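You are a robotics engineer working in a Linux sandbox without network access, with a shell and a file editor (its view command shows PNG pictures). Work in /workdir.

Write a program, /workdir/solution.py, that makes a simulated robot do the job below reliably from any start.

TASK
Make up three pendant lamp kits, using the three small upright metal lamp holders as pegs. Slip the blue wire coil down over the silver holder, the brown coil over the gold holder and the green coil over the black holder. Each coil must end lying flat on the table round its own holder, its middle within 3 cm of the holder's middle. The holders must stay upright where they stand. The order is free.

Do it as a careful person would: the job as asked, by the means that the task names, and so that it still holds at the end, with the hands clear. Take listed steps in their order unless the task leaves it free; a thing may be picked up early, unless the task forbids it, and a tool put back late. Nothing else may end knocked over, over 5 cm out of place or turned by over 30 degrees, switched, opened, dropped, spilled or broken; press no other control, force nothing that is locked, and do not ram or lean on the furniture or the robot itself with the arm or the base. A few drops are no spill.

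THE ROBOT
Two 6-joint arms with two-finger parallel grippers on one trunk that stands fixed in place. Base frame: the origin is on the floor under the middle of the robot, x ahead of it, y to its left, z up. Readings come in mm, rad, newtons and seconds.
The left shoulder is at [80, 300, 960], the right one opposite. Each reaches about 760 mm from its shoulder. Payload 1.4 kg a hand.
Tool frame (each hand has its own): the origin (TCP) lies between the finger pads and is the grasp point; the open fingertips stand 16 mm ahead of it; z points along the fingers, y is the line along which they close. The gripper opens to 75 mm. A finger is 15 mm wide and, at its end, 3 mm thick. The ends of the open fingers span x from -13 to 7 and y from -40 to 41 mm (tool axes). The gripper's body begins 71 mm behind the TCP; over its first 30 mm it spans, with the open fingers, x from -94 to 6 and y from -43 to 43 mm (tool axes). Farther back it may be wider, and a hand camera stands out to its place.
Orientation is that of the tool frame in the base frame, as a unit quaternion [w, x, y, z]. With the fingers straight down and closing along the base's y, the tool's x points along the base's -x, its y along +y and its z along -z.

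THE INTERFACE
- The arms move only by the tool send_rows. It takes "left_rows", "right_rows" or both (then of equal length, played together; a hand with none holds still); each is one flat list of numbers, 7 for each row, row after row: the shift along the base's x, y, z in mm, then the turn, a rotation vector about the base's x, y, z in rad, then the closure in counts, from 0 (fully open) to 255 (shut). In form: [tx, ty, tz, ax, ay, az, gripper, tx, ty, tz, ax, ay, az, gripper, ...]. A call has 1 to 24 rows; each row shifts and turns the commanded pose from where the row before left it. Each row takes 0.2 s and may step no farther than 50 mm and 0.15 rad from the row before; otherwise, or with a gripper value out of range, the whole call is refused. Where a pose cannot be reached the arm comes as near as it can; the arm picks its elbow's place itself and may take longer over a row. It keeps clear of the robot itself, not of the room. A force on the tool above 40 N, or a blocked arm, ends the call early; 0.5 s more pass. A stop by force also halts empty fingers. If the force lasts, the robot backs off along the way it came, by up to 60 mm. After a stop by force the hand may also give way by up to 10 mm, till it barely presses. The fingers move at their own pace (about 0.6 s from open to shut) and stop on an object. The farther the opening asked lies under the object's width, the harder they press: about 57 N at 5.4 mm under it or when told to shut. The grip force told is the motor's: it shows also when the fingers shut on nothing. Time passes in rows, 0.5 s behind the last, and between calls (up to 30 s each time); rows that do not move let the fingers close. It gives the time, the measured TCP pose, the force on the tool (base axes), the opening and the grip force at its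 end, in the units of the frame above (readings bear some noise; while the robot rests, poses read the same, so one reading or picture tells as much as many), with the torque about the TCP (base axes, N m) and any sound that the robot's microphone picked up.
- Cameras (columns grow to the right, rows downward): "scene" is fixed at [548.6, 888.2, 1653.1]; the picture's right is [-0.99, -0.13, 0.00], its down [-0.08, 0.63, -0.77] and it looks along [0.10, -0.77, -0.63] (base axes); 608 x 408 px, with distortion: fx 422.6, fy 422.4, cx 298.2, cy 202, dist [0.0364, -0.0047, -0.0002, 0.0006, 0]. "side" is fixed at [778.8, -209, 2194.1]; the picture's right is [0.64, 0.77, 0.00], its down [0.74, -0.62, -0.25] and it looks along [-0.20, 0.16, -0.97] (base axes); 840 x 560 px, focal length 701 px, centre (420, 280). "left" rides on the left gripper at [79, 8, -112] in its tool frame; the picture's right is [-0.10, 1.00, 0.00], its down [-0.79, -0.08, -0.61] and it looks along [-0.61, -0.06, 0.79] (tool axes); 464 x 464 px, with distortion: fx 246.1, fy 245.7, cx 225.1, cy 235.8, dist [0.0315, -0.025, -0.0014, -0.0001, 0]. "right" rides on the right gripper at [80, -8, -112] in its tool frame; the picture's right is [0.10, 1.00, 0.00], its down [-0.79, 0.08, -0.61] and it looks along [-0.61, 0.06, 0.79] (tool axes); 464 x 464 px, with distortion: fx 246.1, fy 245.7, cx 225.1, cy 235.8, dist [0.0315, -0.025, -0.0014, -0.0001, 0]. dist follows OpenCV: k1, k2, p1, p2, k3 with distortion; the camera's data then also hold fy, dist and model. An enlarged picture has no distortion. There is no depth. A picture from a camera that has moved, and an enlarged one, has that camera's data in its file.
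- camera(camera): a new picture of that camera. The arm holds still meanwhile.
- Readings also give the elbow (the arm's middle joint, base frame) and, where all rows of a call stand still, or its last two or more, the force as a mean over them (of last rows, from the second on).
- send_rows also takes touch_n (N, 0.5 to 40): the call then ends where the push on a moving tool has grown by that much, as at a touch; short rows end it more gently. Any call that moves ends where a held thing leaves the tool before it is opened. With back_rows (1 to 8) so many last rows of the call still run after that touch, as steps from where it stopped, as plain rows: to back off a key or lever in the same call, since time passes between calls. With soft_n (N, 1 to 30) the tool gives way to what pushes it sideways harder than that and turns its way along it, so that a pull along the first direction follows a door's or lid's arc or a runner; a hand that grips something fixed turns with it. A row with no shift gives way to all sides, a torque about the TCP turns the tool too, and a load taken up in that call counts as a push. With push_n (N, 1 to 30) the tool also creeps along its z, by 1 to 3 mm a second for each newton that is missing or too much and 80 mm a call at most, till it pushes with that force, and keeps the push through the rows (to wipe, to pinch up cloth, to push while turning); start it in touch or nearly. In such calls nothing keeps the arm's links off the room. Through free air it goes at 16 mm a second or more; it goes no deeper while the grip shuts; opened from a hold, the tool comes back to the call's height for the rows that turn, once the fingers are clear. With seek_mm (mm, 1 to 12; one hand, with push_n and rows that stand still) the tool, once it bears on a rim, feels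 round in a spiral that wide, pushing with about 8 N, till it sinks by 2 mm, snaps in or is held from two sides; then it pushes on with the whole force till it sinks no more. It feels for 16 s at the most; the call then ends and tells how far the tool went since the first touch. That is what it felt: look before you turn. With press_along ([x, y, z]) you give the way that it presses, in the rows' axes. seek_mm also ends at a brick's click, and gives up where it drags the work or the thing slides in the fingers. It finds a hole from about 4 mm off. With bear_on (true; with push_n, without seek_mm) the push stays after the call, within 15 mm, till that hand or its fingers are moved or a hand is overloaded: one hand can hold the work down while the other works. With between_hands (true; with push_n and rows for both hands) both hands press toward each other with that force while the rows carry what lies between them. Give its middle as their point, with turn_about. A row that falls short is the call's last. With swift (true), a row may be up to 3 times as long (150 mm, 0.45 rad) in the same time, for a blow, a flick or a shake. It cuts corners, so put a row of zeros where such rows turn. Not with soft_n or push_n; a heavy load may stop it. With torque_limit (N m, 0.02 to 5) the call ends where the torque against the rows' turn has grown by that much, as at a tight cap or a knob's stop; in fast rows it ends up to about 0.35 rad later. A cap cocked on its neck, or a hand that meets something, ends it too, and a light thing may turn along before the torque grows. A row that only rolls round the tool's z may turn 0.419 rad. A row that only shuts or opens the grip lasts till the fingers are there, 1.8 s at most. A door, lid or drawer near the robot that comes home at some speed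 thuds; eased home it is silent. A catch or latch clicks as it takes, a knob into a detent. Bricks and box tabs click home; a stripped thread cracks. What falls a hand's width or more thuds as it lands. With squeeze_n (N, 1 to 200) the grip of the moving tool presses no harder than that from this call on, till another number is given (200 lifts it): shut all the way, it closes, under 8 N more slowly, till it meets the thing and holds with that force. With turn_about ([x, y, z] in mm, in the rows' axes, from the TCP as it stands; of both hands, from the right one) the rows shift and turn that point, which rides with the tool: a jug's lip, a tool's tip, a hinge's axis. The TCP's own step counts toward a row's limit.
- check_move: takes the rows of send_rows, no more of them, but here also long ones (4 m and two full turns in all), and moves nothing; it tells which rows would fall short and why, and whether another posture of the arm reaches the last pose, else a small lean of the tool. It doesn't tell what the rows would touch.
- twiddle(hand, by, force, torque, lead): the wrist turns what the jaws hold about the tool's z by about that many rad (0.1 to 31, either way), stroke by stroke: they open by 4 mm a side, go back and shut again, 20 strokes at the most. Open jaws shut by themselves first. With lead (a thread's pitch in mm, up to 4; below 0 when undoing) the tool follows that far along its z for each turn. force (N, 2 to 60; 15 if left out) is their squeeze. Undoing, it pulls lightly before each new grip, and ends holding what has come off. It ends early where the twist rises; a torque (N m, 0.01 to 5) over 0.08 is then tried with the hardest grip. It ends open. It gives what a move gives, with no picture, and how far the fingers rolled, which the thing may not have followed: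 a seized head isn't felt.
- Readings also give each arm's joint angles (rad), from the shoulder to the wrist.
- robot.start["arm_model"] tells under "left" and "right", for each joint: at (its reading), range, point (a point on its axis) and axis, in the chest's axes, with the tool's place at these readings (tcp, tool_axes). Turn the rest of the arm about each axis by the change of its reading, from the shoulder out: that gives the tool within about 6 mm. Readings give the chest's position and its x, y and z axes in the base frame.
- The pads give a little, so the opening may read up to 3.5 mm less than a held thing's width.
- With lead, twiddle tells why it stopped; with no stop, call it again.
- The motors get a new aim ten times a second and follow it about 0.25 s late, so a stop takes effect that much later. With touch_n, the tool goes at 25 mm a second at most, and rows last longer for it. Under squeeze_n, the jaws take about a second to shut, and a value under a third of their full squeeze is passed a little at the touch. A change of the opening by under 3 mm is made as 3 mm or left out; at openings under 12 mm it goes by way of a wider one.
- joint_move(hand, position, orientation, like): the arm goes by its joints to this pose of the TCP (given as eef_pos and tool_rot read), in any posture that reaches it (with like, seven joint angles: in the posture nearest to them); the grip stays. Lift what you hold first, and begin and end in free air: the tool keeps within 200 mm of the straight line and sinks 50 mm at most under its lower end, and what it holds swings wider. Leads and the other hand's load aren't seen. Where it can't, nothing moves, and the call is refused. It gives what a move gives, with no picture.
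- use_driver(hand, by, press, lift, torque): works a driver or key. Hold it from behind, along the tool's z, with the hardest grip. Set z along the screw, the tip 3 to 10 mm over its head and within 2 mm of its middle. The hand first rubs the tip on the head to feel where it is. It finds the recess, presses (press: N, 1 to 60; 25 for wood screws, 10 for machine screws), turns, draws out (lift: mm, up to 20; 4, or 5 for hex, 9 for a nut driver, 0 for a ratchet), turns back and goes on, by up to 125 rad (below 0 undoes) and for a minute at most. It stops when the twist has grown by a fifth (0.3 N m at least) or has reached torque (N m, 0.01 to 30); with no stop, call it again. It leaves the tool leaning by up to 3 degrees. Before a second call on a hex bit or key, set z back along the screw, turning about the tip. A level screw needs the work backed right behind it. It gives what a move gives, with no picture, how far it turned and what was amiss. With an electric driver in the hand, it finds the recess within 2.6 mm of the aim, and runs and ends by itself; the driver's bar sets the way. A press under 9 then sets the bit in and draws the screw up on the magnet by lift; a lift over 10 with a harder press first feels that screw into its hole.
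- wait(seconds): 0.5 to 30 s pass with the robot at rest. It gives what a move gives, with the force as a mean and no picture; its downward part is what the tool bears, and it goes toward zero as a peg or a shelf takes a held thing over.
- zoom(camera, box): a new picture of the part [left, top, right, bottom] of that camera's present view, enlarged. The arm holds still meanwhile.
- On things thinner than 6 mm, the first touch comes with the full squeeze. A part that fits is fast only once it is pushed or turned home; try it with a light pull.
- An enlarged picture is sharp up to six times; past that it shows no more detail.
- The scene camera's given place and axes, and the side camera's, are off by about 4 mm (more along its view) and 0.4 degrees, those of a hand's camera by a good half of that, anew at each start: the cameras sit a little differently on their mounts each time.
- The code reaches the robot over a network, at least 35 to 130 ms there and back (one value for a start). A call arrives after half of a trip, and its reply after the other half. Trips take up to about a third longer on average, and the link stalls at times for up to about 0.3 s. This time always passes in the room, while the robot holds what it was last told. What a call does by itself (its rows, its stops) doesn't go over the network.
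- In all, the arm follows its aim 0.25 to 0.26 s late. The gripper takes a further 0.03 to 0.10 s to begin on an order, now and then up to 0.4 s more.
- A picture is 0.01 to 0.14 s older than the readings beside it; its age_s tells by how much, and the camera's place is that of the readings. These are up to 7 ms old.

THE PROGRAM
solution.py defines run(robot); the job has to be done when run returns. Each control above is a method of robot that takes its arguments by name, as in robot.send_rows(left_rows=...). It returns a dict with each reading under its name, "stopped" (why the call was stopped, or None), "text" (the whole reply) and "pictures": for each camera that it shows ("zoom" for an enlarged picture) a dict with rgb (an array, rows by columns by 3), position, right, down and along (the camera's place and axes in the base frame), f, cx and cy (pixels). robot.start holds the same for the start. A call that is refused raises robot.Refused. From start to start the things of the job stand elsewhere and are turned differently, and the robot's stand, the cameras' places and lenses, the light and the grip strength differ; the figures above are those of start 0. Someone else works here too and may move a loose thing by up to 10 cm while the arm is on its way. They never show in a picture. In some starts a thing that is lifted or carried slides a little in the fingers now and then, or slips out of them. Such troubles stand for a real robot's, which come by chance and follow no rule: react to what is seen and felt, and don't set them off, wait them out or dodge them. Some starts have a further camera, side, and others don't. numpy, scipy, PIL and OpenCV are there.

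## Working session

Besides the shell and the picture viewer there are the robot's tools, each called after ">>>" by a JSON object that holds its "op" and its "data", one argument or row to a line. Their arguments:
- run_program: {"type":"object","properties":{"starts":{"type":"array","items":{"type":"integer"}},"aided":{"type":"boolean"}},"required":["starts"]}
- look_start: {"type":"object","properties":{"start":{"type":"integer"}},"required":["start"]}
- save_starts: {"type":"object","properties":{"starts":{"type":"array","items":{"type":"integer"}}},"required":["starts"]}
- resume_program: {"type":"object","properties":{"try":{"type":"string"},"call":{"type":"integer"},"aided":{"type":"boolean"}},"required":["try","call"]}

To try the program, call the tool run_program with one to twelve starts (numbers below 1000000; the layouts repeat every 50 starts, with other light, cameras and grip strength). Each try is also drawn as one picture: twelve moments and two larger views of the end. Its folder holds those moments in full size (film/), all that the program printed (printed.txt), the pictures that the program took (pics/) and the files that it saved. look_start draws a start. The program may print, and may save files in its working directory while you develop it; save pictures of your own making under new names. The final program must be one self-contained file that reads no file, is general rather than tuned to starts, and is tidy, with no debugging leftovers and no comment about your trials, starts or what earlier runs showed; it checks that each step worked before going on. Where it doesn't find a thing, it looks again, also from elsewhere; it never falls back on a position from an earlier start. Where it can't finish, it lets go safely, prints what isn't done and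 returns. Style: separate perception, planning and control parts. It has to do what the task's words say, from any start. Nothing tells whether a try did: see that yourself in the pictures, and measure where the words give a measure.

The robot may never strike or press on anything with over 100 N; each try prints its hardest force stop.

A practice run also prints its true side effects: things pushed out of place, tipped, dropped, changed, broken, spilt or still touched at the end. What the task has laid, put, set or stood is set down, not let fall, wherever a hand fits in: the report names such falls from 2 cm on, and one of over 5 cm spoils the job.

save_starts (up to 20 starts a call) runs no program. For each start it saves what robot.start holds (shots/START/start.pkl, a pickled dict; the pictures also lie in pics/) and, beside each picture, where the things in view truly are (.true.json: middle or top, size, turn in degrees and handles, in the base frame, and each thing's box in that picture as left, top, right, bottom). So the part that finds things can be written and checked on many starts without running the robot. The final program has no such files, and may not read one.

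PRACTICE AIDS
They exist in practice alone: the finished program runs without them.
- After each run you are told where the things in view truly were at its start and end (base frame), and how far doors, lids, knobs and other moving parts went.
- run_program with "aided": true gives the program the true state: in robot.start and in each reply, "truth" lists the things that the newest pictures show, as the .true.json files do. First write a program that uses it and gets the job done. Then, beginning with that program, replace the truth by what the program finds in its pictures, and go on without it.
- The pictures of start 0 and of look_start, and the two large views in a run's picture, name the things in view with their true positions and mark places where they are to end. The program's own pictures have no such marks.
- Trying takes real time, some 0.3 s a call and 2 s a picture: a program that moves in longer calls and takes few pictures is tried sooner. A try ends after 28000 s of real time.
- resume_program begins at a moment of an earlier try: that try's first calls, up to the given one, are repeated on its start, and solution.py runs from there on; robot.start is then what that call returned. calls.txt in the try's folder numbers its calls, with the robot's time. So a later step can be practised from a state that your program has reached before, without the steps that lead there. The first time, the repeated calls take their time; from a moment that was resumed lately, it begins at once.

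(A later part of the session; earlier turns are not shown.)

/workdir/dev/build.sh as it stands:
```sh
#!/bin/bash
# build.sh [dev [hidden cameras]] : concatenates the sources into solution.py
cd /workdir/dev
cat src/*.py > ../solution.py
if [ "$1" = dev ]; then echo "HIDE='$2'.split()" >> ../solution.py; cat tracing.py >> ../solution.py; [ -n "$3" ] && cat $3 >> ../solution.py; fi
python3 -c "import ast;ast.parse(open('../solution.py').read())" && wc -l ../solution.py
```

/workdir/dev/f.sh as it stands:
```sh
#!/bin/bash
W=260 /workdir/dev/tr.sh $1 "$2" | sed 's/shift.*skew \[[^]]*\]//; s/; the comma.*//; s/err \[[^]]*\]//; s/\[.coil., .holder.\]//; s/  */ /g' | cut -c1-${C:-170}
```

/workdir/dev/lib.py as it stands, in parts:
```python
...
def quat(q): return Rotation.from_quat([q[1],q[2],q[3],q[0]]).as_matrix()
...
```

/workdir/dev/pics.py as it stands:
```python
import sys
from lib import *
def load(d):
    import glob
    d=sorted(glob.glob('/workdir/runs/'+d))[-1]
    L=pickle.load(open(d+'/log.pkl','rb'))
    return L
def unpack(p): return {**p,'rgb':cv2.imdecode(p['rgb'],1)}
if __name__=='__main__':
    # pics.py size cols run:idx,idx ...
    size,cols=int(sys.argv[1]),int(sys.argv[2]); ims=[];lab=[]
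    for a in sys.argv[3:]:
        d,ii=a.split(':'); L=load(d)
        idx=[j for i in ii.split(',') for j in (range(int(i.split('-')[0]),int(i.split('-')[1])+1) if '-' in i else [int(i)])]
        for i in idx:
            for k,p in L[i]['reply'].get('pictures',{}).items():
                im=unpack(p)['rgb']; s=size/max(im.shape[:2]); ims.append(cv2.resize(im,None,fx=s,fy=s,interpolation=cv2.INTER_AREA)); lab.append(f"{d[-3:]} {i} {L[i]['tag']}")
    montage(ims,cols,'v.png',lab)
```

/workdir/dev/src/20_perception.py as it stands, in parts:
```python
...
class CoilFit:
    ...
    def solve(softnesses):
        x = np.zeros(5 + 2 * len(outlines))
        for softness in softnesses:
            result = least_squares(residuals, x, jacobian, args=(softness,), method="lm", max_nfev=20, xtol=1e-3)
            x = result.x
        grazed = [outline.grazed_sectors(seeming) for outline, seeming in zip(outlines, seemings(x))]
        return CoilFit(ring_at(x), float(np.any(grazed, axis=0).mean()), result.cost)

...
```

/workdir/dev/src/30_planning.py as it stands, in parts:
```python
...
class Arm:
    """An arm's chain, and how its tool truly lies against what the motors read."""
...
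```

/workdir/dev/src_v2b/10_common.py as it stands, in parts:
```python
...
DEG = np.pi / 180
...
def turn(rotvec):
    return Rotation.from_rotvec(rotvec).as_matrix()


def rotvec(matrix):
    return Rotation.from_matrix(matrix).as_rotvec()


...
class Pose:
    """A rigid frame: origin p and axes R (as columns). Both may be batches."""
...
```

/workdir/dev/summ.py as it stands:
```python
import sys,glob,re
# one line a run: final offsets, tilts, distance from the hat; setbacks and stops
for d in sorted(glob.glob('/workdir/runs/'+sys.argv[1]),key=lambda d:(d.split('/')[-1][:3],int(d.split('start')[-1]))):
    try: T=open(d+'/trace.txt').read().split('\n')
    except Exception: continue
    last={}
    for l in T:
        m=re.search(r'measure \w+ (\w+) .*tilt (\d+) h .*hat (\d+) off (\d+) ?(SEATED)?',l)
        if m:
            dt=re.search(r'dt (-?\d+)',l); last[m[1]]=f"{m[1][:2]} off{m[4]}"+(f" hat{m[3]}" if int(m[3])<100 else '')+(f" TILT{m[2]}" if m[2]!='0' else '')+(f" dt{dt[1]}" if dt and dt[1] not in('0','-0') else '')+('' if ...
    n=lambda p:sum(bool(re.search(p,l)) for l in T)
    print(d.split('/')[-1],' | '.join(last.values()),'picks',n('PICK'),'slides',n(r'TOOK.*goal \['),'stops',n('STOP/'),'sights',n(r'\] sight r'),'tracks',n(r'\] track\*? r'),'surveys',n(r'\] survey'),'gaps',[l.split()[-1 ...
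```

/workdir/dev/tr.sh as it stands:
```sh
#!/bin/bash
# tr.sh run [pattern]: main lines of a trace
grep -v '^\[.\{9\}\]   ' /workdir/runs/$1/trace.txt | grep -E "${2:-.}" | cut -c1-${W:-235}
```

```bash
cd /workdir/dev; python3 summ.py '019*'; python3 rel.py '019*' | cut -c1-200; C=190 ./f.sh 019_start208 'PICK|TOOK|track|SETBACK|STOP|HOOK|hook|nudge' | sed -n 8,80p
```

```text
019_start105 bl off10 | br off3 | gr off8 hat77 picks 3 slides 0 stops 0 sights 4 tracks 14 surveys 1 gaps ['21.8', '21.8', '21.8']  cpu 144
019_start200 bl off14 | br off11 | gr off12 picks 3 slides 0 stops 0 sights 3 tracks 12 surveys 1 gaps ['22.0', '22.0', '22.0']  cpu 136
019_start203 bl off10 | br off12 | gr off13 picks 3 slides 0 stops 0 sights 3 tracks 13 surveys 1 gaps ['22.0', '22.0', '22.0']  cpu 152
019_start208 bl off12 | br off8 | gr off15 picks 6 slides 0 stops 2 sights 6 tracks 17 surveys 1 gaps ['23.8', '22.1', '22.1', '22.1', '22.1', '22.1']  cpu 223
019_start252 bl off18 | br off7 | gr off21 hat80 picks 5 slides 0 stops 1 sights 5 tracks 21 surveys 1 gaps ['23.0', '24.1', '22.0', '22.0', '22.0']  cpu 204
019_start254 bl off16 | br off6 | gr off10 picks 3 slides 0 stops 0 sights 4 tracks 13 surveys 1 gaps ['22.0', '22.0', '22.0']  cpu 153
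019_start309 bl off12 | br off8 | gr off13 hat78 picks 3 slides 0 stops 0 sights 3 tracks 13 surveys 1 gaps ['22.1', '22.1', '22.9']  cpu 141
019_start363 bl off9 | br off11 | gr off19 hat75 picks 3 slides 0 stops 0 sights 5 tracks 12 surveys 1 gaps ['22.5', '22.0', '22.0']  cpu 168
019_start402 bl off13 | br off12 | gr off9 hat72 picks 3 slides 0 stops 0 sights 3 tracks 12 surveys 1 gaps ['22.1', '22.1', '22.1']  cpu 132
019_start406 bl off7 | br off5 | gr off12 hat78 picks 3 slides 0 stops 0 sights 3 tracks 12 surveys 1 gaps ['22.0', '22.0', '22.0']  cpu 137
019_start416 bl off11 | br off9 | gr off11 picks 4 slides 0 stops 1 sights 4 tracks 15 surveys 1 gaps ['22.1', '22.1', '22.1', '22.1']  cpu 160
019_start417 bl off16 | br off5 | gr off6 picks 3 slides 0 stops 0 sights 3 tracks 12 surveys 1 gaps ['22.0', '22.0', '22.0']  cpu 135
19_start105 bl t37 aim(  8, -1) err(  1, -0) end( 10,  3) mv1 | gr t33 aim(  2,  4) err(  0,  0) end(  6,  5) mv1 | br t36 aim(  2, -2) err(  0, -0) end(  2,  2) mv0
19_start200 gr t36 aim(  8, -0) err(  0, -0) end( 12, -3) mv0 | br t36 aim(  6,  1) err( -1,  1) end( 10, -3) mv1 | bl t36 aim(  6, -1) err( -0, -0) end( 13, -3) mv1
19_start203 br t32 aim(  6, -2) err(  1, -0) end( 12,  1) mv2 | bl t40 aim(  6,  1) err( -1,  0) end( 10, -0) mv1 | gr t44 aim(  5,  1) err(  3, -8) end(  5,  1) mv0
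19_start208 gr t33 aim(  8, -4) err(  1, -2) end( 15, -2) mv1 | bl t33 aim(  8, -0) err( -0,  0) end( 12, -1) mv0 | br t52 aim(  4, -1) err(  0,  1) end(  3, -7) mv1
19_start252 bl t33 aim(  8,  1) err( -1,  0) end( 16,  6) mv1 | gr t34 aim(  2,  9) err( -2, -5) end(  7, 20) mv3 | br t45 aim(  9,  3) err(  0,  2) end(  7, -1) mv2
19_start254 bl t32 aim(  7,  0) err( -0, -0) end( 15,  2) mv1 | gr t32 aim(  8, -2) err(  0,  1) end( 10, -2) mv1 | br t31 aim(  5, -2) err( -0, -0) end(  6, -2) mv1
19_start309 bl t32 aim(  8,  2) err( -0, -0) end( 11,  2) mv1 | br t31 aim(  5,  2) err(  0, -1) end(  7,  3) mv0 | gr t31 aim(  8,  9) err( -1,  1) end(  8,  9) mv0
19_start363 bl t33 aim(  9, -3) err( -0, -1) end(  9, -2) mv0 | br t47 aim(  4, -3) err( -1, -0) end(  9, -4) mv1 | gr t36 aim( 13, 16) err(  0, -0) end( 13, 16) mv0
19_start402 bl t33 aim(  8,  1) err( -1,  0) end( 13, -2) mv1 | gr t32 aim(  2, 10) err(  0,  0) end(  6,  8) mv0 | br t44 aim(  8, -1) err(  2, -0) end( 12, -4) mv1
19_start406 bl t33 aim(  9, -1) err( -0, -1) end(  7, -0) mv1 | gr t44 aim( 12, 10) err(  1,  2) end( 11,  4) mv1 | br t36 aim(  7,  3) err(  0,  3) end(  5, -2) mv1
19_start416 gr t35 aim( 11,  1) err(  1, -1) end( 10,  2) mv1 | br t32 aim(  5, -2) err(  1,  1) end( 10, -1) mv0 | bl t32 aim(  5,  1) err( -0,  0) end( 11, -1) mv1
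19_start417 gr t32 aim(  6, -2) err(  1, -0) end(  6, -2) mv1 | br t32 aim(  6, -1) err(  1,  0) end(  5,  1) mv0 | bl t37 aim(  8, -1) err( -0,  0) end( 15, -3) mv0
[ 57 106.2] track ring [ 489.2 -246.7 895.7] tilt 1 h -0 dt -0 holder [ 717.1 -253.4] RELERR [ 0.1 -0.3] grip [15.2 5.6 46.3] 0.03 gap 21.6 sl 126
[ 57 106.2] deliver SETBACK it slid down in the fingers
[ 61 110.5] track ring [ 488.8 -246.6 895.4] tilt 1 h -0 dt 0 holder [ 717.1 -253.9] RELERR [-0.3 0.4] grip [14.9 5.4 47.9] 0.02 gap 21.8 sl 122
[ 73 128.6] PICK green right cost 0.8 heading -58 side -1 lean 8 cant 0 goal None
[ 86 169.6] TOOK green right cost 0.8 heading -58 side -1 lean 8 cant 0 goal None gap 22.1
[ 90 171.6] track ring [ 489. -243.9 916.9] tilt 1 h 21 dt 1 holder [ 717.1 -253.4] RELERR [-0.1 0.5] grip [16.2 -8.1 19.2] -0.0 gap 22.1 sl 86
[ 95 180.1] track ring [ 659.9 -243.8 967.3] tilt 32 h 35 dt 0 holder [ 717.6 -254.4] RELERR [0.3 0.7] grip [15.8 -9.3 21. ] -0.01 gap 22.1 sl 78
[ 95 180.1] hook heading -4 tilt 32 depth 72 aside 0
[ 99 185.2] track ring [ 704.6 -250.2 961.5] tilt 33 h 29 dt 1 holder [ 717.6 -254.4] RELERR [0. 3.3] grip [15.7 -8.8 20.2] -0.0 gap 22.1 sl 52
[104 191.1] track* ring [ 705. -255.2 933.1] tilt 33 h 1 dt 1 holder [ 717.6 -252.4] RELERR [ 0.4 -1.8] grip [15.9 -8.5 19.9] -0.0 gap 22.1 sl 66
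[104 191.1] HOOKED True room 18
[114 210.3] PICK blue left cost 1.1 heading 18 side 1 lean 16 cant 0 goal None
[127 250.2] TOOK blue left cost 1.1 heading 18 side 1 lean 16 cant 0 goal None gap 22.1
[131 252.1] track ring [544.4 199.6 914.7] tilt 1 h 19 dt 1 holder [718.6 236.3] RELERR [-0.2 -0.7] grip [16.2 7.5 19.3] -0.0 gap 22.1 sl 62
[135 259.1] track ring [660.3 230.2 962.5] tilt 32 h 31 dt 1 holder [718.6 236.3] RELERR [-0.3 -0.1] grip [15.8 7.4 19.2] -0.01 gap 22.1 sl 76
[135 259.1] hook heading 2 tilt 32 depth 72 aside 0
[141 265.0] track ring [705.6 235.6 958.5] tilt 32 h 27 dt 1 holder [718.6 236.3] RELERR [-0. 0.3] grip [15.4 7.4 19.3] -0.01 gap 22.1 sl 38
[146 271.1] track* ring [706.6 235. 933.6] tilt 33 h 1 dt 1 holder [718.6 235.8] RELERR [-0. 0.2] grip [16.1 6.9 18.6] -0.01 gap 22.1 sl 52
[146 271.1] HOOKED True room 19
[156 288.0] PICK brown right cost 4.7 heading -22 side -1 lean 32 cant 0 goal None
[168 323.3] TOOK brown right cost 4.7 heading -22 side -1 lean 32 cant 0 goal None gap 22.1
[172 325.4] track ring [548.5 -22.5 921.4] tilt 1 h 26 dt 1 holder [786.2 -45.2] RELERR [-0.7 7.8] grip [18.4 3. 13.9] 0.02 gap 22.1 sl 57
[173 333.3] STOP/SOUND stopped in row 21 (right hand): the arm was blocked
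[173 333.3] approach SETBACK stopped in row 21 (right hand): the arm was blocked
[173 333.3] deliver SETBACK stopped in row 21 (right hand): the arm was blocked
[179 340.2] track ring [494.2 -42.4 967.6] tilt 47 h 23 dt 1 holder [786.2 -45.3] RELERR [-1. 1.8] grip [16.8 2.4 25.7] 0.0 gap 22.1 sl 233
[192 362.1] PICK brown right cost 4.6 heading 88 side 1 lean 24 cant 0 goal None
[205 398.9] TOOK brown right cost 4.6 heading 88 side 1 lean 24 cant 0 goal None gap 22.1
[209 401.0] track ring [521.4 -46.6 917. ] tilt 1 h 21 dt 1 holder [786.2 -45.3] RELERR [-0.8 3.7] grip [17.1 0.7 14.2] 0.0 gap 22.1 sl 61
[215 411.4] track ring [728.3 -94.1 976.7] tilt 52 h 28 dt 1 holder [785.7 -44.8] RELERR [-0.4 2.7] grip [16.1 1.5 19.5] -0.0 gap 22.1 sl 67
[215 411.4] hook heading 27 tilt 52 depth 72 aside 0
[220 416.4] track ring [757.4 -69.3 975.6] tilt 52 h 27 dt 0 holder [785.6 -45.1] RELERR [ 0.7 -0.2] grip [16.7 1.3 18.8] 0.0 gap 22.1 sl 35
[224 420.6] track ring [755.5 -63.4 975.8] tilt 52 h 27 dt 1 holder [785.9 -45.1] RELERR [ 0.6 -0.3] grip [16.9 1.1 18.2] 0.01 gap 22.1 sl 33
[229 426.4] track* ring [753.9 -62.1 947.1] tilt 52 h -1 dt 1 holder [786. -44.8] RELERR [-0.1 0.7] grip [16.9 0.9 18.1] 0.01 gap 22.1 sl 43
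[229 426.4] HOOKED True room 16
```

```bash
cd /workdir/dev; cat calls.py; grep -n "^\[17[2-9]" ../runs/019_start208/trace.txt | cut -c1-220; python3 - <<'E'
from pics import *
L=load('019_start208'); e=L[173]; print(e['reply']['text'][:1500])
h=e['state']['hands']['right']; rows=np.array(e['kw']['right_rows']).reshape(-1,7)
arm=Arm(L[0]['reply'],'right'); print(arm.chain.lowest/DEG,arm.chain.highest/DEG)
r=L[169]['reply']; P=Pose(*L[172]['state']['hands']['right']['cmd'])
for k,row in enumerate(rows):
    P=Pose(P.p+row[:3],turn(row[3:6])@P.R); a,s=arm.chain.solve(P); print(k+1,P.p,a/DEG,round(s))
r=e['reply']; Q=Pose(np.array(r['right_eef_pos']),quat(r['right_tool_rot'])); print(Q.p,arm.chain.solve(Q)[0]/DEG)
E
```

```text
from pics import *
import sys
L=load(sys.argv[1]); a,b=int(sys.argv[2]),int(sys.argv[3])
for i,e in enumerate(L[a:b+1],a):
    if e['call'] not in('send_rows',): continue
    n=[k for k in e['kw']][0].split('_')[0]; r=e['reply']; rows=np.array(e['kw'][n+'_rows']).reshape(-1,7); h=e['state']['hands'][n]
    ch=Chain(L[0]['reply'],n)
    print(i,e['tag'],len(rows),'d',rows[:,:3].sum(0).round(0),'g',rows[-1,6],'pos',np.round(r[n+'_eef_pos']),'cmd-read',(h['cmd'][0]-r[n+'_eef_pos']).round(0),'slack %.0f'%ch.solve(Pose(*h['cmd']))[1],'F',np.round(r[n+'_wrist_force']),'gap',r[n+'_finger_gap'],r['stopped'] or '')
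238:[172 325.4]       fit [245, 0] sup 0.83 mis 16 [0.1 7.7 1.4] 1.3
239:[172 325.4]       holder 608 gold 0.85 [0.  0.5]
240:[172 325.4]       holder 840 gold 0.91 [ 0.  -0.5]
241:[172 325.4] track ring [548.5 -22.5 921.4] tilt 1 h 26 err [6.5 0.5 3.4] dt 1 holder [786.2 -45.2] RELERR [-0.7  7.8] shift [16.6  4.9 -6.2] skew [-3.5  1.6 -0. ] grip [18.4  3.  13.9] 0.02 gap 22.1 sl 57
242:[173 333.3] STOP/SOUND stopped in row 21 (right hand): the arm was blocked; the commanded pose is now the measured one []
243:[173 333.3] approach SETBACK stopped in row 21 (right hand): the arm was blocked; the commanded pos
244:[173 333.3] deliver SETBACK stopped in row 21 (right hand): the arm was blocked; the commanded pos
245:[174 338.1]     put_down 17 off [23.2 11.7 33.9] lag [-0.5  0.5 -2.9 -4.4 -0.7 -3.6] trim [0. 0. 0. 0. 0. 0.]
246:[175 339.4]     put_down 1 off [ 5.4  1.8 13.5] lag [ 0.  -0.8 -0.4 -1.3 -0.8 -0.5] trim [ 0.4 -0.4  2.3  3.6  0.5  2.9]
247:[176 340.2]     put_down 1 off [ 0.2 -0.9  4.9] lag [-0.  -0.8  0.5 -0.7 -0.2  0. ] trim [0.4 0.2 2.6 4.6 1.2 3.3]
248:[177 340.2]       fit [241] sup 0.75 mis 14 [ 9.1  1.  -6.1] 4.7
249:[177 340.2]       fit [241] sup 0.75 mis 14 [-0.1 -6.   1.8] 4.7
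250:[177 340.2]       fit [241] sup 0.75 mis 14 [ -9.2 -12.7   9.7] 4.7
251:[179 340.2]       fit [168, 171] sup 0.96 mis 29 [  1.2 -11.5  -3.5] 1.6
252:[179 340.2]       holder 608 gold 0.85 [0.  0.5]
253:[179 340.2]       holder 840 gold 0.89 [ 0.  -0.5]
254:[179 340.2] track ring [494.2 -42.4 967.6] tilt 47 h 23 err [ 6.2 -5.4 -0.4] dt 1 holder [786.2 -45.3] RELERR [-1.   1.8] shift [19.  -1.9 -4.5] skew [-4.2  2.7 -0.8] grip [16.8  2.4 25.7] 0.0 gap 22.1 sl 233
time: 333.3
left_eef_pos: [239.4, 393.5, 1007.9]
left_tool_rot: [-0.009, -0.213, 0.977, -0.011]
left_wrist_force: [0.5, 0.1, -0.4]
left_ft_torque: [0.0, -0.01, -0.01]
left_finger_gap: 46.9
left_grasp_force: 0.0
left_joint angles: [-0.482, -0.073, 0.0, 1.791, 1.449, 1.553, -0.052]
left_elbow: [60.0, 300.0, 1223.0]
right_eef_pos: [640.6, -32.5, 926.8]
right_tool_rot: [-0.46, 0.667, -0.575, 0.112]
right_wrist_force: [0.7, 0.6, -2.4]
right_ft_torque: [0.02, 0.2, 0.01]
right_finger_gap: 22.1
right_grasp_force: 56.2
right_joint angles: [0.461, 0.77, 0.0, 1.335, 0.058, 1.436, -1.187]
right_elbow: [243.0, -209.0, 1150.1]
right joints allow a turn about the tool's z of: [3.316, -0.698]
chest position: [0.0, 0.0, 960.0]
chest axes: [[1.0, 0.0, -0.0001], [0.0, 1.0, 0.0], [0.0001, 0.0, 1.0]]
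stops so far: 1
stopped in row 21 (right hand): the arm was blocked; the commanded pose is now the measured one
[-148.   -177.99    5.73  -74.24  -88.   -118.  ] [173.    28.01 161.22 101.76  88.   118.  ]
1 [501.22  20.98 970.9 ] [ 33.08 -54.46  52.85  53.13  17.31 -30.7 ] 54
2 [511.38  19.08 973.54] [ 32.86 -54.33  52.75  51.56  16.03 -32.71] 54
3 [521.42  17.13 976.22] [ 32.62 -54.22  52.78  49.83  14.81 -34.74] 54
4 [531.33  15.13 978.94] [ 32.38 -54.13  52.93  47.96  13.66 -36.78] 54
5 [541.12  13.1  981.67] [ 32.12 -54.05  53.19  45.95  12.58 -38.84] 55
6 [550.79  11.01 984.41] [ 31.85 -53.97  53.55  43.81  11.58 -40.93] 55
7 [560.32   8.88 987.15] [ 31.56 -53.88  54.    41.54  10.65 -43.03] 56
8 [569.73   6.69 989.89] [ 31.26 -53.77  54.52  39.15   9.81 -45.15] 57
9 [579.01   4.45 992.6 ] [ 30.94 -53.64  55.09  36.65   9.05 -47.29] 58
10 [588.15   2.16 995.28] [ 30.6  -53.48  55.71  34.04   8.38 -49.45] 60
11 [597.17  -0.18 997.91] [ 30.24 -53.27  56.35  31.35   7.8  -51.63] 61
12 [ 606.07   -2.58 1000.49] [ 29.87 -53.02  56.99  28.57   7.31 -53.82] 63
13 [ 614.84   -5.04 1003.01] [ 29.47 -52.7   57.63  25.72   6.92 -56.02] 64
14 [ 623.49   -7.55 1005.45] [ 29.05 -52.31  58.24  22.81   6.63 -58.22] 65
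15 [ 632.03  -10.11 1007.8 ] [ 28.6  -51.84  58.8   19.86   6.43 -60.44] 66
16 [ 640.45  -12.73 1010.06] [ 28.14 -51.29  59.3   16.86   6.34 -62.65] 68
17 [ 648.76  -15.41 1012.22] [ 27.65 -50.65  59.73  13.85   6.35 -64.86] 69
18 [ 656.97  -18.14 1014.26] [ 27.14 -49.9   60.05  10.82   6.46 -67.06] 69
19 [ 665.07  -20.92 1016.18] [ 26.61 -49.05  60.26   7.8    6.68 -69.25] 70
20 [ 673.09  -23.75 1017.97] [ 26.05 -48.08  60.33   4.8    6.99 -71.43] 70
21 [ 673.09  -23.75 1017.97] [ 26.05 -48.08  60.33   4.8    6.99 -71.43] 70
[640.6 -32.5 926.8] [ 26.37 -45.86  62.7   16.98   7.65 -68.01]
```

```bash
cd /workdir/dev; cat > t43.py <<'E'
from pics import *
import glob
R=[]
for dd in sorted(glob.glob('../runs/01*/log.pkl')):
    L=pickle.load(open(dd,'rb'))
    for i,e in enumerate(L):
        if e['call']!='send_rows' or not e['state']: continue
        n=[k for k in e['kw']][0].split('_')[0]; r=e['reply']; h=e['state']['hands'][n]
        rows=np.array(e['kw'][n+'_rows']).reshape(-1,7)
        if i+1<len(L) and L[i+1]['call']=='send_rows' and len(rows)==24 and not r['stopped']: continue
        if r['stopped'] and 'blocked' not in r['stopped']: continue
        lead=h['cmd'][0]-r[n+'_eef_pos']; ang=np.linalg.norm(rotvec(h['cmd'][1]@quat(r[n+'_tool_rot']).T))/DEG
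        R.append((np.linalg.norm(lead),ang,dd.split('/')[-2],i,e['tag'],len(rows),lead,r['stopped'] and r['stopped'][:20],np.round(r[n+'_wrist_force'])))
R.sort(key=lambda r:-r[0])
for r in R[:28]: print('%.0f %.0f'%r[:2],*r[2:])
for r in R[28:]:
    if r[7]: print('%.0f %.0f'%r[:2],*r[2:])
E
python3 t43.py
```

```text
101 16 011_start58 255 lift 9 [25.3   9.15 97.04] stopped in row 9 (ri [-2. -0. -1.]
100 15 011_start58 204 lift 10 [21.21  5.12 97.72] stopped in row 10 (r [-2. -1.  0.]
100 16 010_start57 98 hook_on 1 [34.06 -8.5  93.51] stopped in row 1 (le [-1.  1. -0.]
98 15 011_start58 292 lift 9 [22.65  8.88 94.63] stopped in row 9 (ri [ 1.  1. -2.]
97 18 019_start208 173 approach 21 [32.49  8.75 91.17] stopped in row 21 (r [ 1.  1. -2.]
85 12 011_start58 206 lift 1 [16.95  4.36 83.47] stopped in row 1 (ri [-5. -2.  1.]
85 11 010_start63 148 lift 1 [14.17  4.22 83.27] None [10.  2. -6.]
83 11 010_start63 147 lift 10 [15.8   4.68 81.58] None [-10.  -4.  -6.]
81 11 010_start63 122 lift 10 [19.7   2.4  78.31] None [-8. -3. -7.]
79 12 010_start57 132 hook_on 1 [20.6  -7.85 75.9 ] stopped in row 1 (le [-3.  0.  1.]
79 11 010_start63 123 lift 1 [18.87  1.84 76.54] None [-0. -0. -8.]
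78 11 011_start58 276 hook_on 3 [12.27  6.64 76.31] stopped in row 3 (ri [-0. -0. -0.]
76 14 019_start208 186 transit 6 [-60.69   1.77 -45.24] None [ 4. -2.  4.]
75 11 011_start61 114 lift 9 [19.24 10.1  72.1 ] None [ 1. -0. -7.]
75 11 010_start63 153 hook_on 2 [16.09  2.96 72.72] None [12.  4. -4.]
74 11 011_start61 115 lift 1 [18.24  9.49 71.59] None [ 0. -0. -7.]
73 11 010_start57 186 lift 1 [18.76  3.49 70.98] None [-1.  0. -7.]
73 11 010_start56 137 lift 1 [19.86  1.37 70.37] None [-6. -0. -7.]
73 11 010_start56 136 lift 9 [20.43  1.57 70.18] None [-8.  1. -7.]
73 11 011_start64 42 lift 1 [20.75  3.33 69.86] None [ 0. -0. -8.]
73 10 011_start63 99 lift 10 [17.68  3.89 70.29] None [ 6.  2. -6.]
73 10 010_start57 185 lift 9 [20.09  2.89 69.66] None [-1. -1. -8.]
72 10 010_start63 149 hook_on 3 [12.86  2.45 70.57] None [12.  4. -5.]
72 10 010_start63 150 hook_on 1 [14.43  1.98 70.2 ] None [15.  6. -5.]
72 11 011_start64 41 lift 9 [20.97  3.35 68.34] None [-7. -2. -9.]
71 12 011_start58 293 put_down 15 [13.56  4.14 70.06] stopped in row 15 (r [ 1.  0. -2.]
71 11 010_start56 89 lift 1 [19.74  8.27 67.95] None [-1. -0. -8.]
71 11 010_start57 97 hook_on 1 [18.95 -3.72 68.46] None [ 1. -0. -8.]
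68 10 010_start57 105 hook_on 1 [13.3  -8.6  66.55] stopped in row 1 (le [-2.  1. -0.]
41 7 011_start58 291 lower 5 [11.11  3.84 39.75] stopped in row 5 (ri [-2. -1. -1.]
```

```bash
cd /workdir/dev; ./build.sh dev side; rm -rf ../runs/00[0-7]*/pics; df -h /workdir | tail -1
```

```text
1799 ../solution.py
/dev/vda        252G  6.6G   75G   9% /
```

>>> {"op": "run_program", "data": {
  "starts": [258,313,356,257,202,311,414,303,218,319,210,265],
  "aided": true
}}

```text
start 258: the program ran to its end; ended at 487 s after 259 calls; force stops 0; side effects: none; picture: runs/020_start258/film.png
truly, at the start (base frame, mm): wire coil middle [540.0, 209.0, 895.0], turned 177.0 degrees; store table top [680.0, -50.0, 880.0], turned -90.0 degrees; wire coil middle [543.0, -26.0, 895.0], turned 0.0 degrees; wire coil middle [474.0, -243.0, 895.0], turned 53.0 degrees; lamp holder middle [710.0, -246.0, 911.0], turned -180.0 degrees; lamp holder middle [713.0, 242.0, 911.0], turned -180.0 degrees
truly, at the end (base frame, mm): wire coil middle [723.0, 244.0, 895.0], turned 159.0 degrees; store table top [680.0, -50.0, 880.0], turned -90.0 degrees; wire coil middle [782.0, -31.0, 895.0], turned -22.0 degrees; wire coil middle [724.0, -244.0, 895.0], turned 72.0 degrees
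truly, parts that move: top tool cabinet drawer slides from 0 (shut) to 375 (open) mm: 0 at the start, 0 to 0 on the way, 0 at the end
A setback with the brown coil: stopped in row 7 (right hand): the held thing left the tool; the commanded pose is now the measured one.
A setback with the brown coil: stopped in row 5 (right hand): the held thing left the tool; the commanded pose is now the measured one.
A setback with the brown coil: it can't be made out in the fingers.
A setback with the brown coil: stopped in row 22 (right hand): the arm was blocked; the commanded pose is now the measured one.
A setback with the brown coil: stopped in row 8 (right hand): the held thing left the tool; the commanded pose is now the measured one.

start 313: the program ran to its end; ended at 258 s after 143 calls; force stops 0; side effects: none; picture: runs/020_start313/film.png
truly, at the start (base frame, mm): wire coil middle [469.0, 215.0, 895.0], turned -80.0 degrees; store table top [630.0, -150.0, 880.0], turned -90.0 degrees; wire coil middle [398.0, -111.0, 895.0], turned -89.0 degrees; wire coil middle [448.0, -418.0, 895.0], turned 164.0 degrees; lamp holder middle [571.0, 74.0, 911.0], turned -180.0 degrees; lamp holder middle [727.0, -374.0, 911.0], turned -180.0 degrees
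truly, at the end (base frame, mm): wire coil middle [577.0, 76.0, 895.0], turned -93.0 degrees; store table top [630.0, -150.0, 880.0], turned -90.0 degrees; wire coil middle [785.0, -96.0, 895.0], turned -87.0 degrees; wire coil middle [730.0, -352.0, 895.0], turned 167.0 degrees

start 356: the program ran to its end; ended at 295 s after 161 calls; force stops 0; side effects: none; picture: runs/020_start356/film.png
truly, at the start (base frame, mm): wire coil middle [479.0, 304.0, 895.0], turned -59.0 degrees; store table top [630.0, -50.0, 880.0], turned -90.0 degrees; wire coil middle [544.0, -50.0, 895.0], turned -163.0 degrees; wire coil middle [458.0, -296.0, 895.0], turned -85.0 degrees; lamp holder middle [690.0, 205.0, 911.0], turned -180.0 degrees
truly, at the end (base frame, mm): wire coil middle [699.0, 213.0, 895.0], turned -106.0 degrees; store table top [630.0, -50.0, 880.0], turned -90.0 degrees; wire coil middle [692.0, -16.0, 895.0], turned 169.0 degrees; wire coil middle [752.0, -251.0, 895.0], turned -105.0 degrees
A setback with the blue coil: stopped in row 13 (left hand): the held thing left the tool; the commanded pose is now the measured one.

start 257: the program ran to its end; ended at 233 s after 127 calls; force stops 0; side effects: none; picture: runs/020_start257/film.png
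truly, at the start (base frame, mm): wire coil middle [466.0, 340.0, 895.0], turned -166.0 degrees; store table top [630.0, -50.0, 880.0], turned -90.0 degrees; wire coil middle [455.0, 98.0, 895.0], turned -118.0 degrees; wire coil middle [496.0, -303.0, 895.0], turned 96.0 degrees
truly, at the end (base frame, mm): wire coil middle [762.0, 256.0, 895.0], turned 157.0 degrees; store table top [630.0, -50.0, 880.0], turned -90.0 degrees; wire coil middle [741.0, 44.0, 895.0], turned -139.0 degrees; wire coil middle [775.0, -252.0, 895.0], turned 87.0 degrees

start 202: the program ran to its end; ended at 282 s after 160 calls; force stops 0; side effects: none; picture: runs/020_start202/film.png
truly, at the start (base frame, mm): wire coil middle [464.0, 222.0, 895.0], turned -93.0 degrees; store table top [630.0, -50.0, 880.0], turned -90.0 degrees; wire coil middle [488.0, -32.0, 895.0], turned -167.0 degrees; wire coil middle [477.0, -256.0, 895.0], turned 73.0 degrees; lamp holder middle [626.0, -379.0, 911.0], turned -180.0 degrees; lamp holder middle [722.0, 321.0, 911.0], turned -180.0 degrees
truly, at the end (base frame, mm): wire coil middle [736.0, 324.0, 895.0], turned -112.0 degrees; store table top [630.0, -50.0, 880.0], turned -90.0 degrees; wire coil middle [747.0, 20.0, 895.0], turned 151.0 degrees; wire coil middle [607.0, -373.0, 895.0], turned 101.0 degrees; lamp holder middle [626.0, -379.0, 911.0], turned -180.0 degrees

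start 311: the program ran to its end; ended at 231 s after 133 calls; force stops 0; side effects: none; picture: runs/020_start311/film.png
truly, at the start (base frame, mm): wire coil middle [459.0, 277.0, 895.0], turned -33.0 degrees; store table top [680.0, -50.0, 880.0], turned -90.0 degrees; wire coil middle [542.0, -13.0, 895.0], turned 96.0 degrees; wire coil middle [467.0, -275.0, 895.0], turned 112.0 degrees; lamp holder middle [605.0, 270.0, 911.0], turned -180.0 degrees; lamp holder middle [676.0, -241.0, 911.0], turned -180.0 degrees
truly, at the end (base frame, mm): wire coil middle [609.0, 273.0, 895.0], turned -66.0 degrees; store table top [680.0, -50.0, 880.0], turned -90.0 degrees; wire coil middle [712.0, 25.0, 895.0], turned 126.0 degrees; wire coil middle [688.0, -238.0, 895.0], turned 122.0 degrees; lamp holder middle [605.0, 270.0, 911.0], turned -180.0 degrees

start 414: the program ran to its end; ended at 210 s after 118 calls; force stops 0; side effects: none; picture: runs/020_start414/film.png
truly, at the start (base frame, mm): wire coil middle [465.0, 257.0, 895.0], turned 96.0 degrees; store table top [630.0, -50.0, 880.0], turned -90.0 degrees; wire coil middle [497.0, -28.0, 895.0], turned 88.0 degrees; wire coil middle [485.0, -256.0, 895.0], turned 158.0 degrees; lamp holder middle [741.0, -203.0, 911.0], turned -180.0 degrees
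truly, at the end (base frame, mm): wire coil middle [768.0, 191.0, 895.0], turned 93.0 degrees; store table top [630.0, -50.0, 880.0], turned -90.0 degrees; wire coil middle [705.0, 18.0, 895.0], turned 56.0 degrees; wire coil middle [749.0, -210.0, 895.0], turned 157.0 degrees

start 303: the program ran to its end; ended at 221 s after 132 calls; force stops 0; side effects: none; picture: runs/020_start303/film.png
truly, at the start (base frame, mm): wire coil middle [521.0, 274.0, 895.0], turned 60.0 degrees; store table top [680.0, -100.0, 880.0], turned -90.0 degrees; wire coil middle [467.0, -84.0, 895.0], turned 99.0 degrees; wire coil middle [452.0, -311.0, 895.0], turned -19.0 degrees; lamp holder middle [627.0, -77.0, 911.0], turned -180.0 degrees; lamp holder middle [749.0, 253.0, 911.0], turned -180.0 degrees
truly, at the end (base frame, mm): wire coil middle [747.0, 264.0, 895.0], turned 22.0 degrees; store table top [680.0, -100.0, 880.0], turned -90.0 degrees; wire coil middle [636.0, -74.0, 895.0], turned 128.0 degrees; wire coil middle [771.0, -262.0, 895.0], turned -14.0 degrees

start 218: the program ran to its end; ended at 225 s after 126 calls; force stops 0; side effects: none; picture: runs/020_start218/film.png
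truly, at the start (base frame, mm): wire coil middle [504.0, 265.0, 895.0], turned -95.0 degrees; store table top [680.0, -100.0, 880.0], turned -90.0 degrees; wire coil middle [476.0, 11.0, 895.0], turned 175.0 degrees; wire coil middle [477.0, -371.0, 895.0], turned -31.0 degrees; lamp holder middle [652.0, -379.0, 911.0], turned -180.0 degrees; lamp holder middle [689.0, 139.0, 911.0], turned -180.0 degrees
truly, at the end (base frame, mm): wire coil middle [694.0, 137.0, 895.0], turned -83.0 degrees; store table top [680.0, -100.0, 880.0], turned -90.0 degrees; wire coil middle [818.0, -96.0, 895.0], turned -149.0 degrees; wire coil middle [656.0, -379.0, 895.0], turned -30.0 degrees; lamp holder middle [652.0, -379.0, 911.0], turned -180.0 degrees

start 319: the program ran to its end; ended at 218 s after 113 calls; force stops 0; side effects: none; picture: runs/020_start319/film.png
truly, at the start (base frame, mm): wire coil middle [441.0, 153.0, 895.0], turned 85.0 degrees; store table top [680.0, -100.0, 880.0], turned -90.0 degrees; wire coil middle [459.0, -63.0, 895.0], turned 24.0 degrees; wire coil middle [512.0, -273.0, 895.0], turned 168.0 degrees; lamp holder middle [592.0, 270.0, 911.0], turned -180.0 degrees; lamp holder middle [649.0, -372.0, 911.0], turned -180.0 degrees
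truly, at the end (base frame, mm): wire coil middle [608.0, 277.0, 895.0], turned 67.0 degrees; store table top [680.0, -100.0, 880.0], turned -90.0 degrees; wire coil middle [825.0, -122.0, 895.0], turned 32.0 degrees; wire coil middle [662.0, -376.0, 895.0], turned -168.0 degrees; lamp holder middle [592.0, 270.0, 911.0], turned -180.0 degrees; lamp holder middle [649.0, -372.0, 911.0], turned -180.0 degrees

start 210: the program ran to its end; ended at 265 s after 150 calls; force stops 0; side effects: none; picture: runs/020_start210/film.png
truly, at the start (base frame, mm): wire coil middle [423.0, 232.0, 895.0], turned -58.0 degrees; store table top [630.0, -50.0, 880.0], turned -90.0 degrees; wire coil middle [485.0, -13.0, 895.0], turned 76.0 degrees; wire coil middle [421.0, -244.0, 895.0], turned 138.0 degrees; lamp holder middle [584.0, 319.0, 911.0], turned -180.0 degrees
truly, at the end (base frame, mm): wire coil middle [581.0, 319.0, 895.0], turned -66.0 degrees; store table top [630.0, -50.0, 880.0], turned -90.0 degrees; wire coil middle [716.0, -9.0, 895.0], turned 86.0 degrees; wire coil middle [750.0, -242.0, 895.0], turned 125.0 degrees; lamp holder middle [588.0, 319.0, 911.0], turned 179.0 degrees

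start 265: the program ran to its end; ended at 312 s after 195 calls; force stops 0; side effects: none; picture: runs/020_start265/film.png
truly, at the start (base frame, mm): wire coil middle [437.0, 231.0, 895.0], turned 147.0 degrees; store table top [630.0, -50.0, 880.0], turned -90.0 degrees; wire coil middle [463.0, -42.0, 895.0], turned 138.0 degrees; wire coil middle [468.0, -299.0, 895.0], turned -84.0 degrees; lamp holder middle [640.0, 227.0, 911.0], turned -180.0 degrees; lamp holder middle [679.0, -212.0, 911.0], turned -180.0 degrees
truly, at the end (base frame, mm): wire coil middle [639.0, 227.0, 895.0], turned 152.0 degrees; store table top [630.0, -50.0, 880.0], turned -90.0 degrees; wire coil middle [685.0, 7.0, 895.0], turned 97.0 degrees; wire coil middle [680.0, -210.0, 895.0], turned -104.0 degrees; lamp holder middle [640.0, 227.0, 911.0], turned -180.0 degrees
```

```bash
cd /workdir/dev; python3 summ.py '020*'; python3 rel.py '020*' | cut -c1-200; C=190 ./f.sh 020_start258 'PICK|TOOK|track|SETBACK|STOP|HOOK|hook|nudge|measure scene brown' | sed -n 18,80p; C=190 ./f.sh 020_start210 'PICK|TOOK|track|SETBACK|STOP|HOOK|hook|nudge' | grep -A12 "PICK blue"
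```

```text
020_start202 bl off14 | br off10 | gr off19 hat87 picks 4 slides 1 stops 0 sights 6 tracks 19 surveys 1 gaps ['22.0', '22.0', '22.0', '30.8']  cpu 115
020_start210 br off9 | gr off3 hat87 | bl off8 picks 3 slides 0 stops 0 sights 3 tracks 20 surveys 3 gaps ['22.2', '22.2', '22.1']  cpu 94
020_start218 bl off6 | br off7 | gr off5 picks 3 slides 0 stops 0 sights 4 tracks 17 surveys 1 gaps ['21.8', '21.8', '21.8']  cpu 93
020_start257 bl off19 | br off11 | gr off21 hat76 picks 3 slides 0 stops 0 sights 4 tracks 12 surveys 3 gaps ['22.1', '22.1', '22.1']  cpu 92
020_start258 bl off11 | br off6 | gr off15 picks 8 slides 0 stops 4 sights 10 tracks 20 surveys 1 gaps ['22.1', '22.1', '22.1', '22.1', '22.5', '22.1', '22.1', '22.1']  cpu 180
020_start265 bl off2 | br off11 | gr off0 picks 4 slides 1 stops 0 sights 4 tracks 33 surveys 1 gaps ['22.0', '22.0', '22.0', '33.6']  cpu 134
020_start303 bl off10 | br off9 | gr off8 picks 3 slides 0 stops 0 sights 3 tracks 19 surveys 1 gaps ['22.1', '22.1', '22.1']  cpu 90
020_start311 bl off5 | br off16 | gr off12 picks 3 slides 0 stops 0 sights 4 tracks 19 surveys 1 gaps ['22.1', '22.1', '22.1']  cpu 95
020_start313 bl off6 | br off24 | gr off22 hat78 picks 3 slides 0 stops 0 sights 3 tracks 21 surveys 1 gaps ['21.9', '21.9', '21.9']  cpu 102
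020_start319 bl off17 | br off8 | gr off14 picks 3 slides 0 stops 0 sights 3 tracks 13 surveys 1 gaps ['25.1', '22.4', '22.0']  cpu 77
020_start356 bl off13 hat53 | br off4 hat90 | gr off13 hat76 picks 4 slides 0 stops 1 sights 5 tracks 18 surveys 3 gaps ['22.0', '22.0', '22.0', '22.0']  cpu 123
020_start414 bl off11 | br off9 | gr off11 picks 3 slides 0 stops 0 sights 3 tracks 13 surveys 1 gaps ['21.9', '21.9', '21.9']  cpu 80
20_start202 bl t32 aim(  8,  4) err( -0,  0) end( 14,  2) mv1 | gr t33 aim(  4,  9) err( -0, -2) end( 12, 24) mv1 | br t43 aim(  5,  2) err( -1,  1) end( 10,  2) mv0
20_start210 bl t37 aim(  6,  0) err( -2,  0) end( -8, -1) mv0 | gr t40 aim(  5, -0) err( -1,  2) end(  2, -2) mv1 | br t40 aim(  6, -1) err( -1,  1) end(  9,  1) mv1
20_start218 bl t42 aim(  9, -1) err( -0,  0) end(  6, -1) mv1 | gr t33 aim( 10, -3) err(  2, -3) end(  5, -1) mv0 | br t55 aim(  6, -1) err(  0, -1) end(  6,  3) mv1
20_start257 bl t36 aim(  8,  2) err(  1,  3) end( 18, -4) mv1 | br t41 aim(  8,  3) err(  0, -0) end( 11,  0) mv0 | gr t44 aim( 13, 12) err(  5,  2) end( 13, 12) mv0
20_start258 gr t37 aim(  9,  2) err( -0,  1) end( 15,  2) mv0 | bl t33 aim(  9,  4) err( -0,  0) end( 11,  3) mv1 | br t51 aim(  9, -0) err(  1, -0) end(  6,  2) mv1
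20_start265 bl t32 aim(  5, -1) err( -0,  0) end( -2, -2) mv1 | gr t34 aim(  7,  4) err( -1, -2) end( 13, 21) mv1 | br t41 aim(  9,  4) err( -1,  3) end(  9, -5) mv0
20_start303 gr t43 aim(  8, -5) err(  1, -3) end(  5,  6) mv0 | br t33 aim( 10, -4) err(  1, -0) end(  9,  1) mv1 | bl t41 aim(  6, -4) err( -0, -1) end( -2, 10) mv0
20_start311 gr t36 aim(  8, -5) err(  1, -3) end( 12,  2) mv0 | bl t35 aim( 10,  1) err( -0, -1) end(  4,  2) mv1 | br t40 aim(  9, -4) err( -1,  0) end( 16, -1) mv0
20_start313 bl t41 aim(  8, -2) err(  0, -1) end(  5,  3) mv0 | br t47 aim(  7, -5) err( -1,  5) end( 21,-11) mv1 | gr t41 aim( 10, 14) err( -0, -2) end( 10, 14) mv0
20_start319 bl t33 aim(  8, -1) err( -0, -1) end( 16,  7) mv1 | gr t32 aim(  9, -1) err(  0, -1) end( 14, -3) mv0 | br t60 aim(  5,  0) err( -1,  2) end(  7, -4) mv1
20_start356 br t36 aim(  8, -4) err(  0,  0) end( -1, -5) mv0 | gr t47 aim( 10, 11) err( -1,  1) end(-11,  8) mv1 | bl t55 aim(  9, 15) err( -0, -0) end( -5, 12) mv1
20_start414 gr t38 aim(  4, -5) err( -1,  1) end(  8, -6) mv0 | bl t40 aim(  8,  3) err(  1,  2) end( 10,  4) mv1 | br t36 aim(  8,  3) err( -0,  1) end(  9, -1) mv1
[ 82 136.4] HOOKED True room 19
[ 90 155.1] measure scene brown ring [553.8 -25.6 894.5] tilt 0 h 0 dt 0 holder [791. -36.5] RELERR [-1.2 -1.1] tie 0 hat 400 off 237 
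[ 90 155.1] PICK brown right cost 5.6 heading -22 side -1 lean 32 cant 0 goal None
[102 181.8] TOOK brown right cost 5.6 heading -22 side -1 lean 32 cant 0 goal None gap 22.1
[105 183.9] track ring [551.9 -25.1 921.6] tilt 2 h 25 dt 2 holder [791.5 -36.5] RELERR [-1.6 -3.6] grip [20.8 -1.6 18.2] 0.01 gap 22.1 sl 58
[106 188.3] STOP/SOUND stopped in row 7 (right hand): the held thing left the tool
[106 188.3] approach SETBACK stopped in row 7 (right hand): the held thing left the tool
[106 188.3] deliver SETBACK stopped in row 7 (right hand): the held thing left the tool
[113 198.4] measure scene brown ring [588.2 -16.3 894.5] tilt 0 h 0 dt 0 holder [791. -36.5] RELERR [-0.8 -0.8] tie 4 hat 388 off 204 
[113 198.4] PICK brown right cost 6.6 heading 72 side 1 lean 40 cant 0 goal None
[124 225.8] TOOK brown right cost 6.6 heading 72 side 1 lean 40 cant 0 goal None gap 22.1
[127 228.0] track ring [588.3 -18. 916. ] tilt 2 h 19 dt 0 holder [791. -36.5] RELERR [-1.7 -3.5] grip [12.5 -6.4 19.7] 0.01 gap 22.1 sl 47
[128 231.4] STOP/SOUND stopped in row 5 (right hand): the held thing left the tool
[128 231.4] approach SETBACK stopped in row 5 (right hand): the held thing left the tool
[128 231.4] deliver SETBACK stopped in row 5 (right hand): the held thing left the tool
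[134 238.9] measure scene brown ring [604.6 -12.5 894.5] tilt 0 h 0 dt 0 holder [791. -36.5] RELERR [-1.4 -1. ] tie 170 hat 383 off 188 
[134 238.9] PICK brown right cost 7.5 heading 103 side 1 lean 48 cant 0 goal None
[147 267.4] TOOK brown right cost 7.5 heading 103 side 1 lean 48 cant 0 goal None gap 22.5
[150 269.6] track SETBACK it can't be made out in the fingers
[150 269.6] deliver SETBACK it can't be made out in the fingers
[153 273.9] track ring [628.9 -84.9 909.2] tilt 3 h 11 dt 2 holder [791. -36.5] RELERR [-2.1 -4.4] grip [11.8 3.1 16.1] 0.02 gap 22.5 sl 80
[162 293.8] measure scene brown ring [632. -78.1 894.5] tilt 0 h 0 dt 0 holder [791. -36.5] RELERR [-1. -1.6] tie 164 hat 312 off 164 
[162 293.8] PICK brown right cost 7.3 heading -38 side -1 lean 40 cant 0 goal None
[177 322.9] TOOK brown right cost 7.3 heading -38 side -1 lean 40 cant 0 goal None gap 22.1
[180 325.1] track ring [631.9 -69.4 913.8] tilt 2 h 16 dt 1 holder [791. -36.5] RELERR [-0.1 3.1] grip [17.5 -7.7 25. ] -0.0 gap 22.1 sl 47
[181 333.4] STOP/SOUND stopped in row 22 (right hand): the arm was blocked
[181 333.4] approach SETBACK stopped in row 22 (right hand): the arm was blocked
[181 333.4] deliver SETBACK stopped in row 22 (right hand): the arm was blocked
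[187 341.2] track ring [489.6 -24.8 975.7] tilt 43 h 34 dt -0 holder [791. -36.5] RELERR [-2.4 6.7] grip [19. -3.6 21.2] 0.0 gap 22.1 sl 232
[197 363.4] measure scene brown ring [514.9 -40.4 894.5] tilt 0 h 0 dt 0 holder [791. -36.5] RELERR [-1.1 -0.9] tie 18 hat 415 off 276 
[197 363.4] PICK brown right cost 5.3 heading -5 side -1 lean 24 cant 0 goal None
[208 390.0] TOOK brown right cost 5.3 heading -5 side -1 lean 24 cant 0 goal None gap 22.1
[211 391.8] track ring [507. -38.5 917.3] tilt 1 h 22 dt 1 holder [791. -36.5] RELERR [-2. -3.] grip [19.8 -0.7 15.5] -0.0 gap 22.1 sl 73
[212 396.8] STOP/SOUND stopped in row 8 (right hand): the held thing left the tool
[212 396.8] approach SETBACK stopped in row 8 (right hand): the held thing left the tool
[212 396.8] deliver SETBACK stopped in row 8 (right hand): the held thing left the tool
[219 407.0] measure scene brown ring [586.7 -46.1 894.5] tilt 0 h 0 dt 0 holder [791. -36.5] RELERR [-1.3 -1.6] tie 2 hat 364 off 205 
[219 407.0] PICK brown right cost 6.7 heading 70 side 1 lean 40 cant 0 goal None
[230 432.1] TOOK brown right cost 6.7 heading 70 side 1 lean 40 cant 0 goal None gap 22.1
[233 434.1] track ring [588.3 -46.1 919.4] tilt 1 h 24 dt 1 holder [791. -36.5] RELERR [-1.7 -2.6] grip [11.5 -6.8 15.3] 0.01 gap 22.1 sl 60
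[237 443.2] track ring [726.5 -74.9 978.2] tilt 48 h 33 dt -0 holder [791. -36.5] RELERR [-2.5 -3.4] grip [12.1 2.4 18.7] -0.01 gap 22.1 sl 64
[237 443.2] hook heading 44 tilt 48 depth 72 aside 0
[241 448.4] track ring [773.4 -58.8 975.9] tilt 47 h 31 dt -1 holder [791. -36.5] RELERR [-1.6 -3.3] grip [12.3 2. 18.6] -0.01 gap 22.1 sl 27
[245 454.8] track* ring [773.7 -55.3 946.2] tilt 49 h -0 dt -1 holder [791. -37.] RELERR [-0.3 0.7] grip [ 9.9 3.6 20.8] -0.02 gap 22.1 sl 40
[246 458.4] nudge [-5. -3.2 0. ] lead [-4.1 -2.1 -4.6]
[248 458.4] track* ring [772.9 -56.2 947.3] tilt 51 h -0 dt -1 holder [791. -36.5] RELERR [0.9 0.3] grip [ 9.9 6. 21.8] -0.02 gap 22.1 sl 46
[249 461.9] nudge [-5.4 -2.9 0. ] lead [-5.3 -3.2 -4.7]
[251 461.9] track* ring [768.7 -57.8 947.5] tilt 51 h -0 dt -1 holder [791. -36.5] RELERR [0.7 0.7] grip [10.6 2.7 19.4] -0.01 gap 22.1 sl 52
[251 461.9] HOOKED True room 20
[259 481.7] measure scene brown ring [793.8 -30.7 894.5] tilt 0 h 0 dt 0 holder [791.5 -36.5] RELERR [-0.7 -1.2] tie 158 hat 300 off 6 SEATED
[ 21 30.3] PICK blue left cost 0.5 heading 10 side 1 lean 0 cant 0 goal None
[ 33 50.4] TOOK blue left cost 0.5 heading 10 side 1 lean 0 cant 0 goal None gap 22.2
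[ 36 52.2] track ring [424.8 233.5 921.3] tilt 2 h 24 dt 2 holder [591. 318.] RELERR [-3.2 3.5] grip [17.2 6.7 13.2] 0.01 gap 22.1 sl 151
[ 40 59.0] track ring [530.7 318.5 964.8] tilt 36 h 29 dt 3 holder [591. 318.] RELERR [-8.3 7.5] grip [16.3 5.8 19.5] -0.01 gap 22.1 sl 205
[ 40 59.0] hook heading 2 tilt 32 depth 72 aside 0
[ 44 63.9] track ring [576.3 316.6 960.9] tilt 31 h 30 dt 2 holder [591. 318.] RELERR [-8.7 7.6] grip [17. 5.3 16.9] 0.01 gap 22.1 sl 150
[ 49 72.0] track ring [610. 320.1 933.5] tilt 18 h 17 dt 1 holder [595. 319.] RELERR [-8. 6.1] grip [11.6 7.4 38.1] 0.31 gap 24.2 sl 155
[ 49 72.0] HOOKED False room 7
[ 53 78.2] track ring [535. 319.3 970.1] tilt 36 h 34 dt 1 holder [595. 319.] RELERR [-10. 7.3] grip [12.9 7. 37.3] 0.25 gap 23.0 sl 269
[ 53 78.2] hook heading 2 tilt 32 depth 72 aside 0
[ 57 82.9] track ring [580.3 315.3 960.3] tilt 32 h 29 dt 1 holder [595.5 319. ] RELERR [-10.2 7.3] grip [12.8 7.1 37.9] 0.25 gap 23.0 sl 215
[ 61 88.2] track* ring [600.6 309.5 934. ] tilt 34 h 0 dt 0 holder [595.5 319. ] RELERR [ 0.1 -1.5] grip [12. 6.9 36.6] 0.27 gap 23.0 sl 235
[ 62 91.6] nudge [-18.6 8.2 0. ] lead [-7.4 4. -7.3]
```

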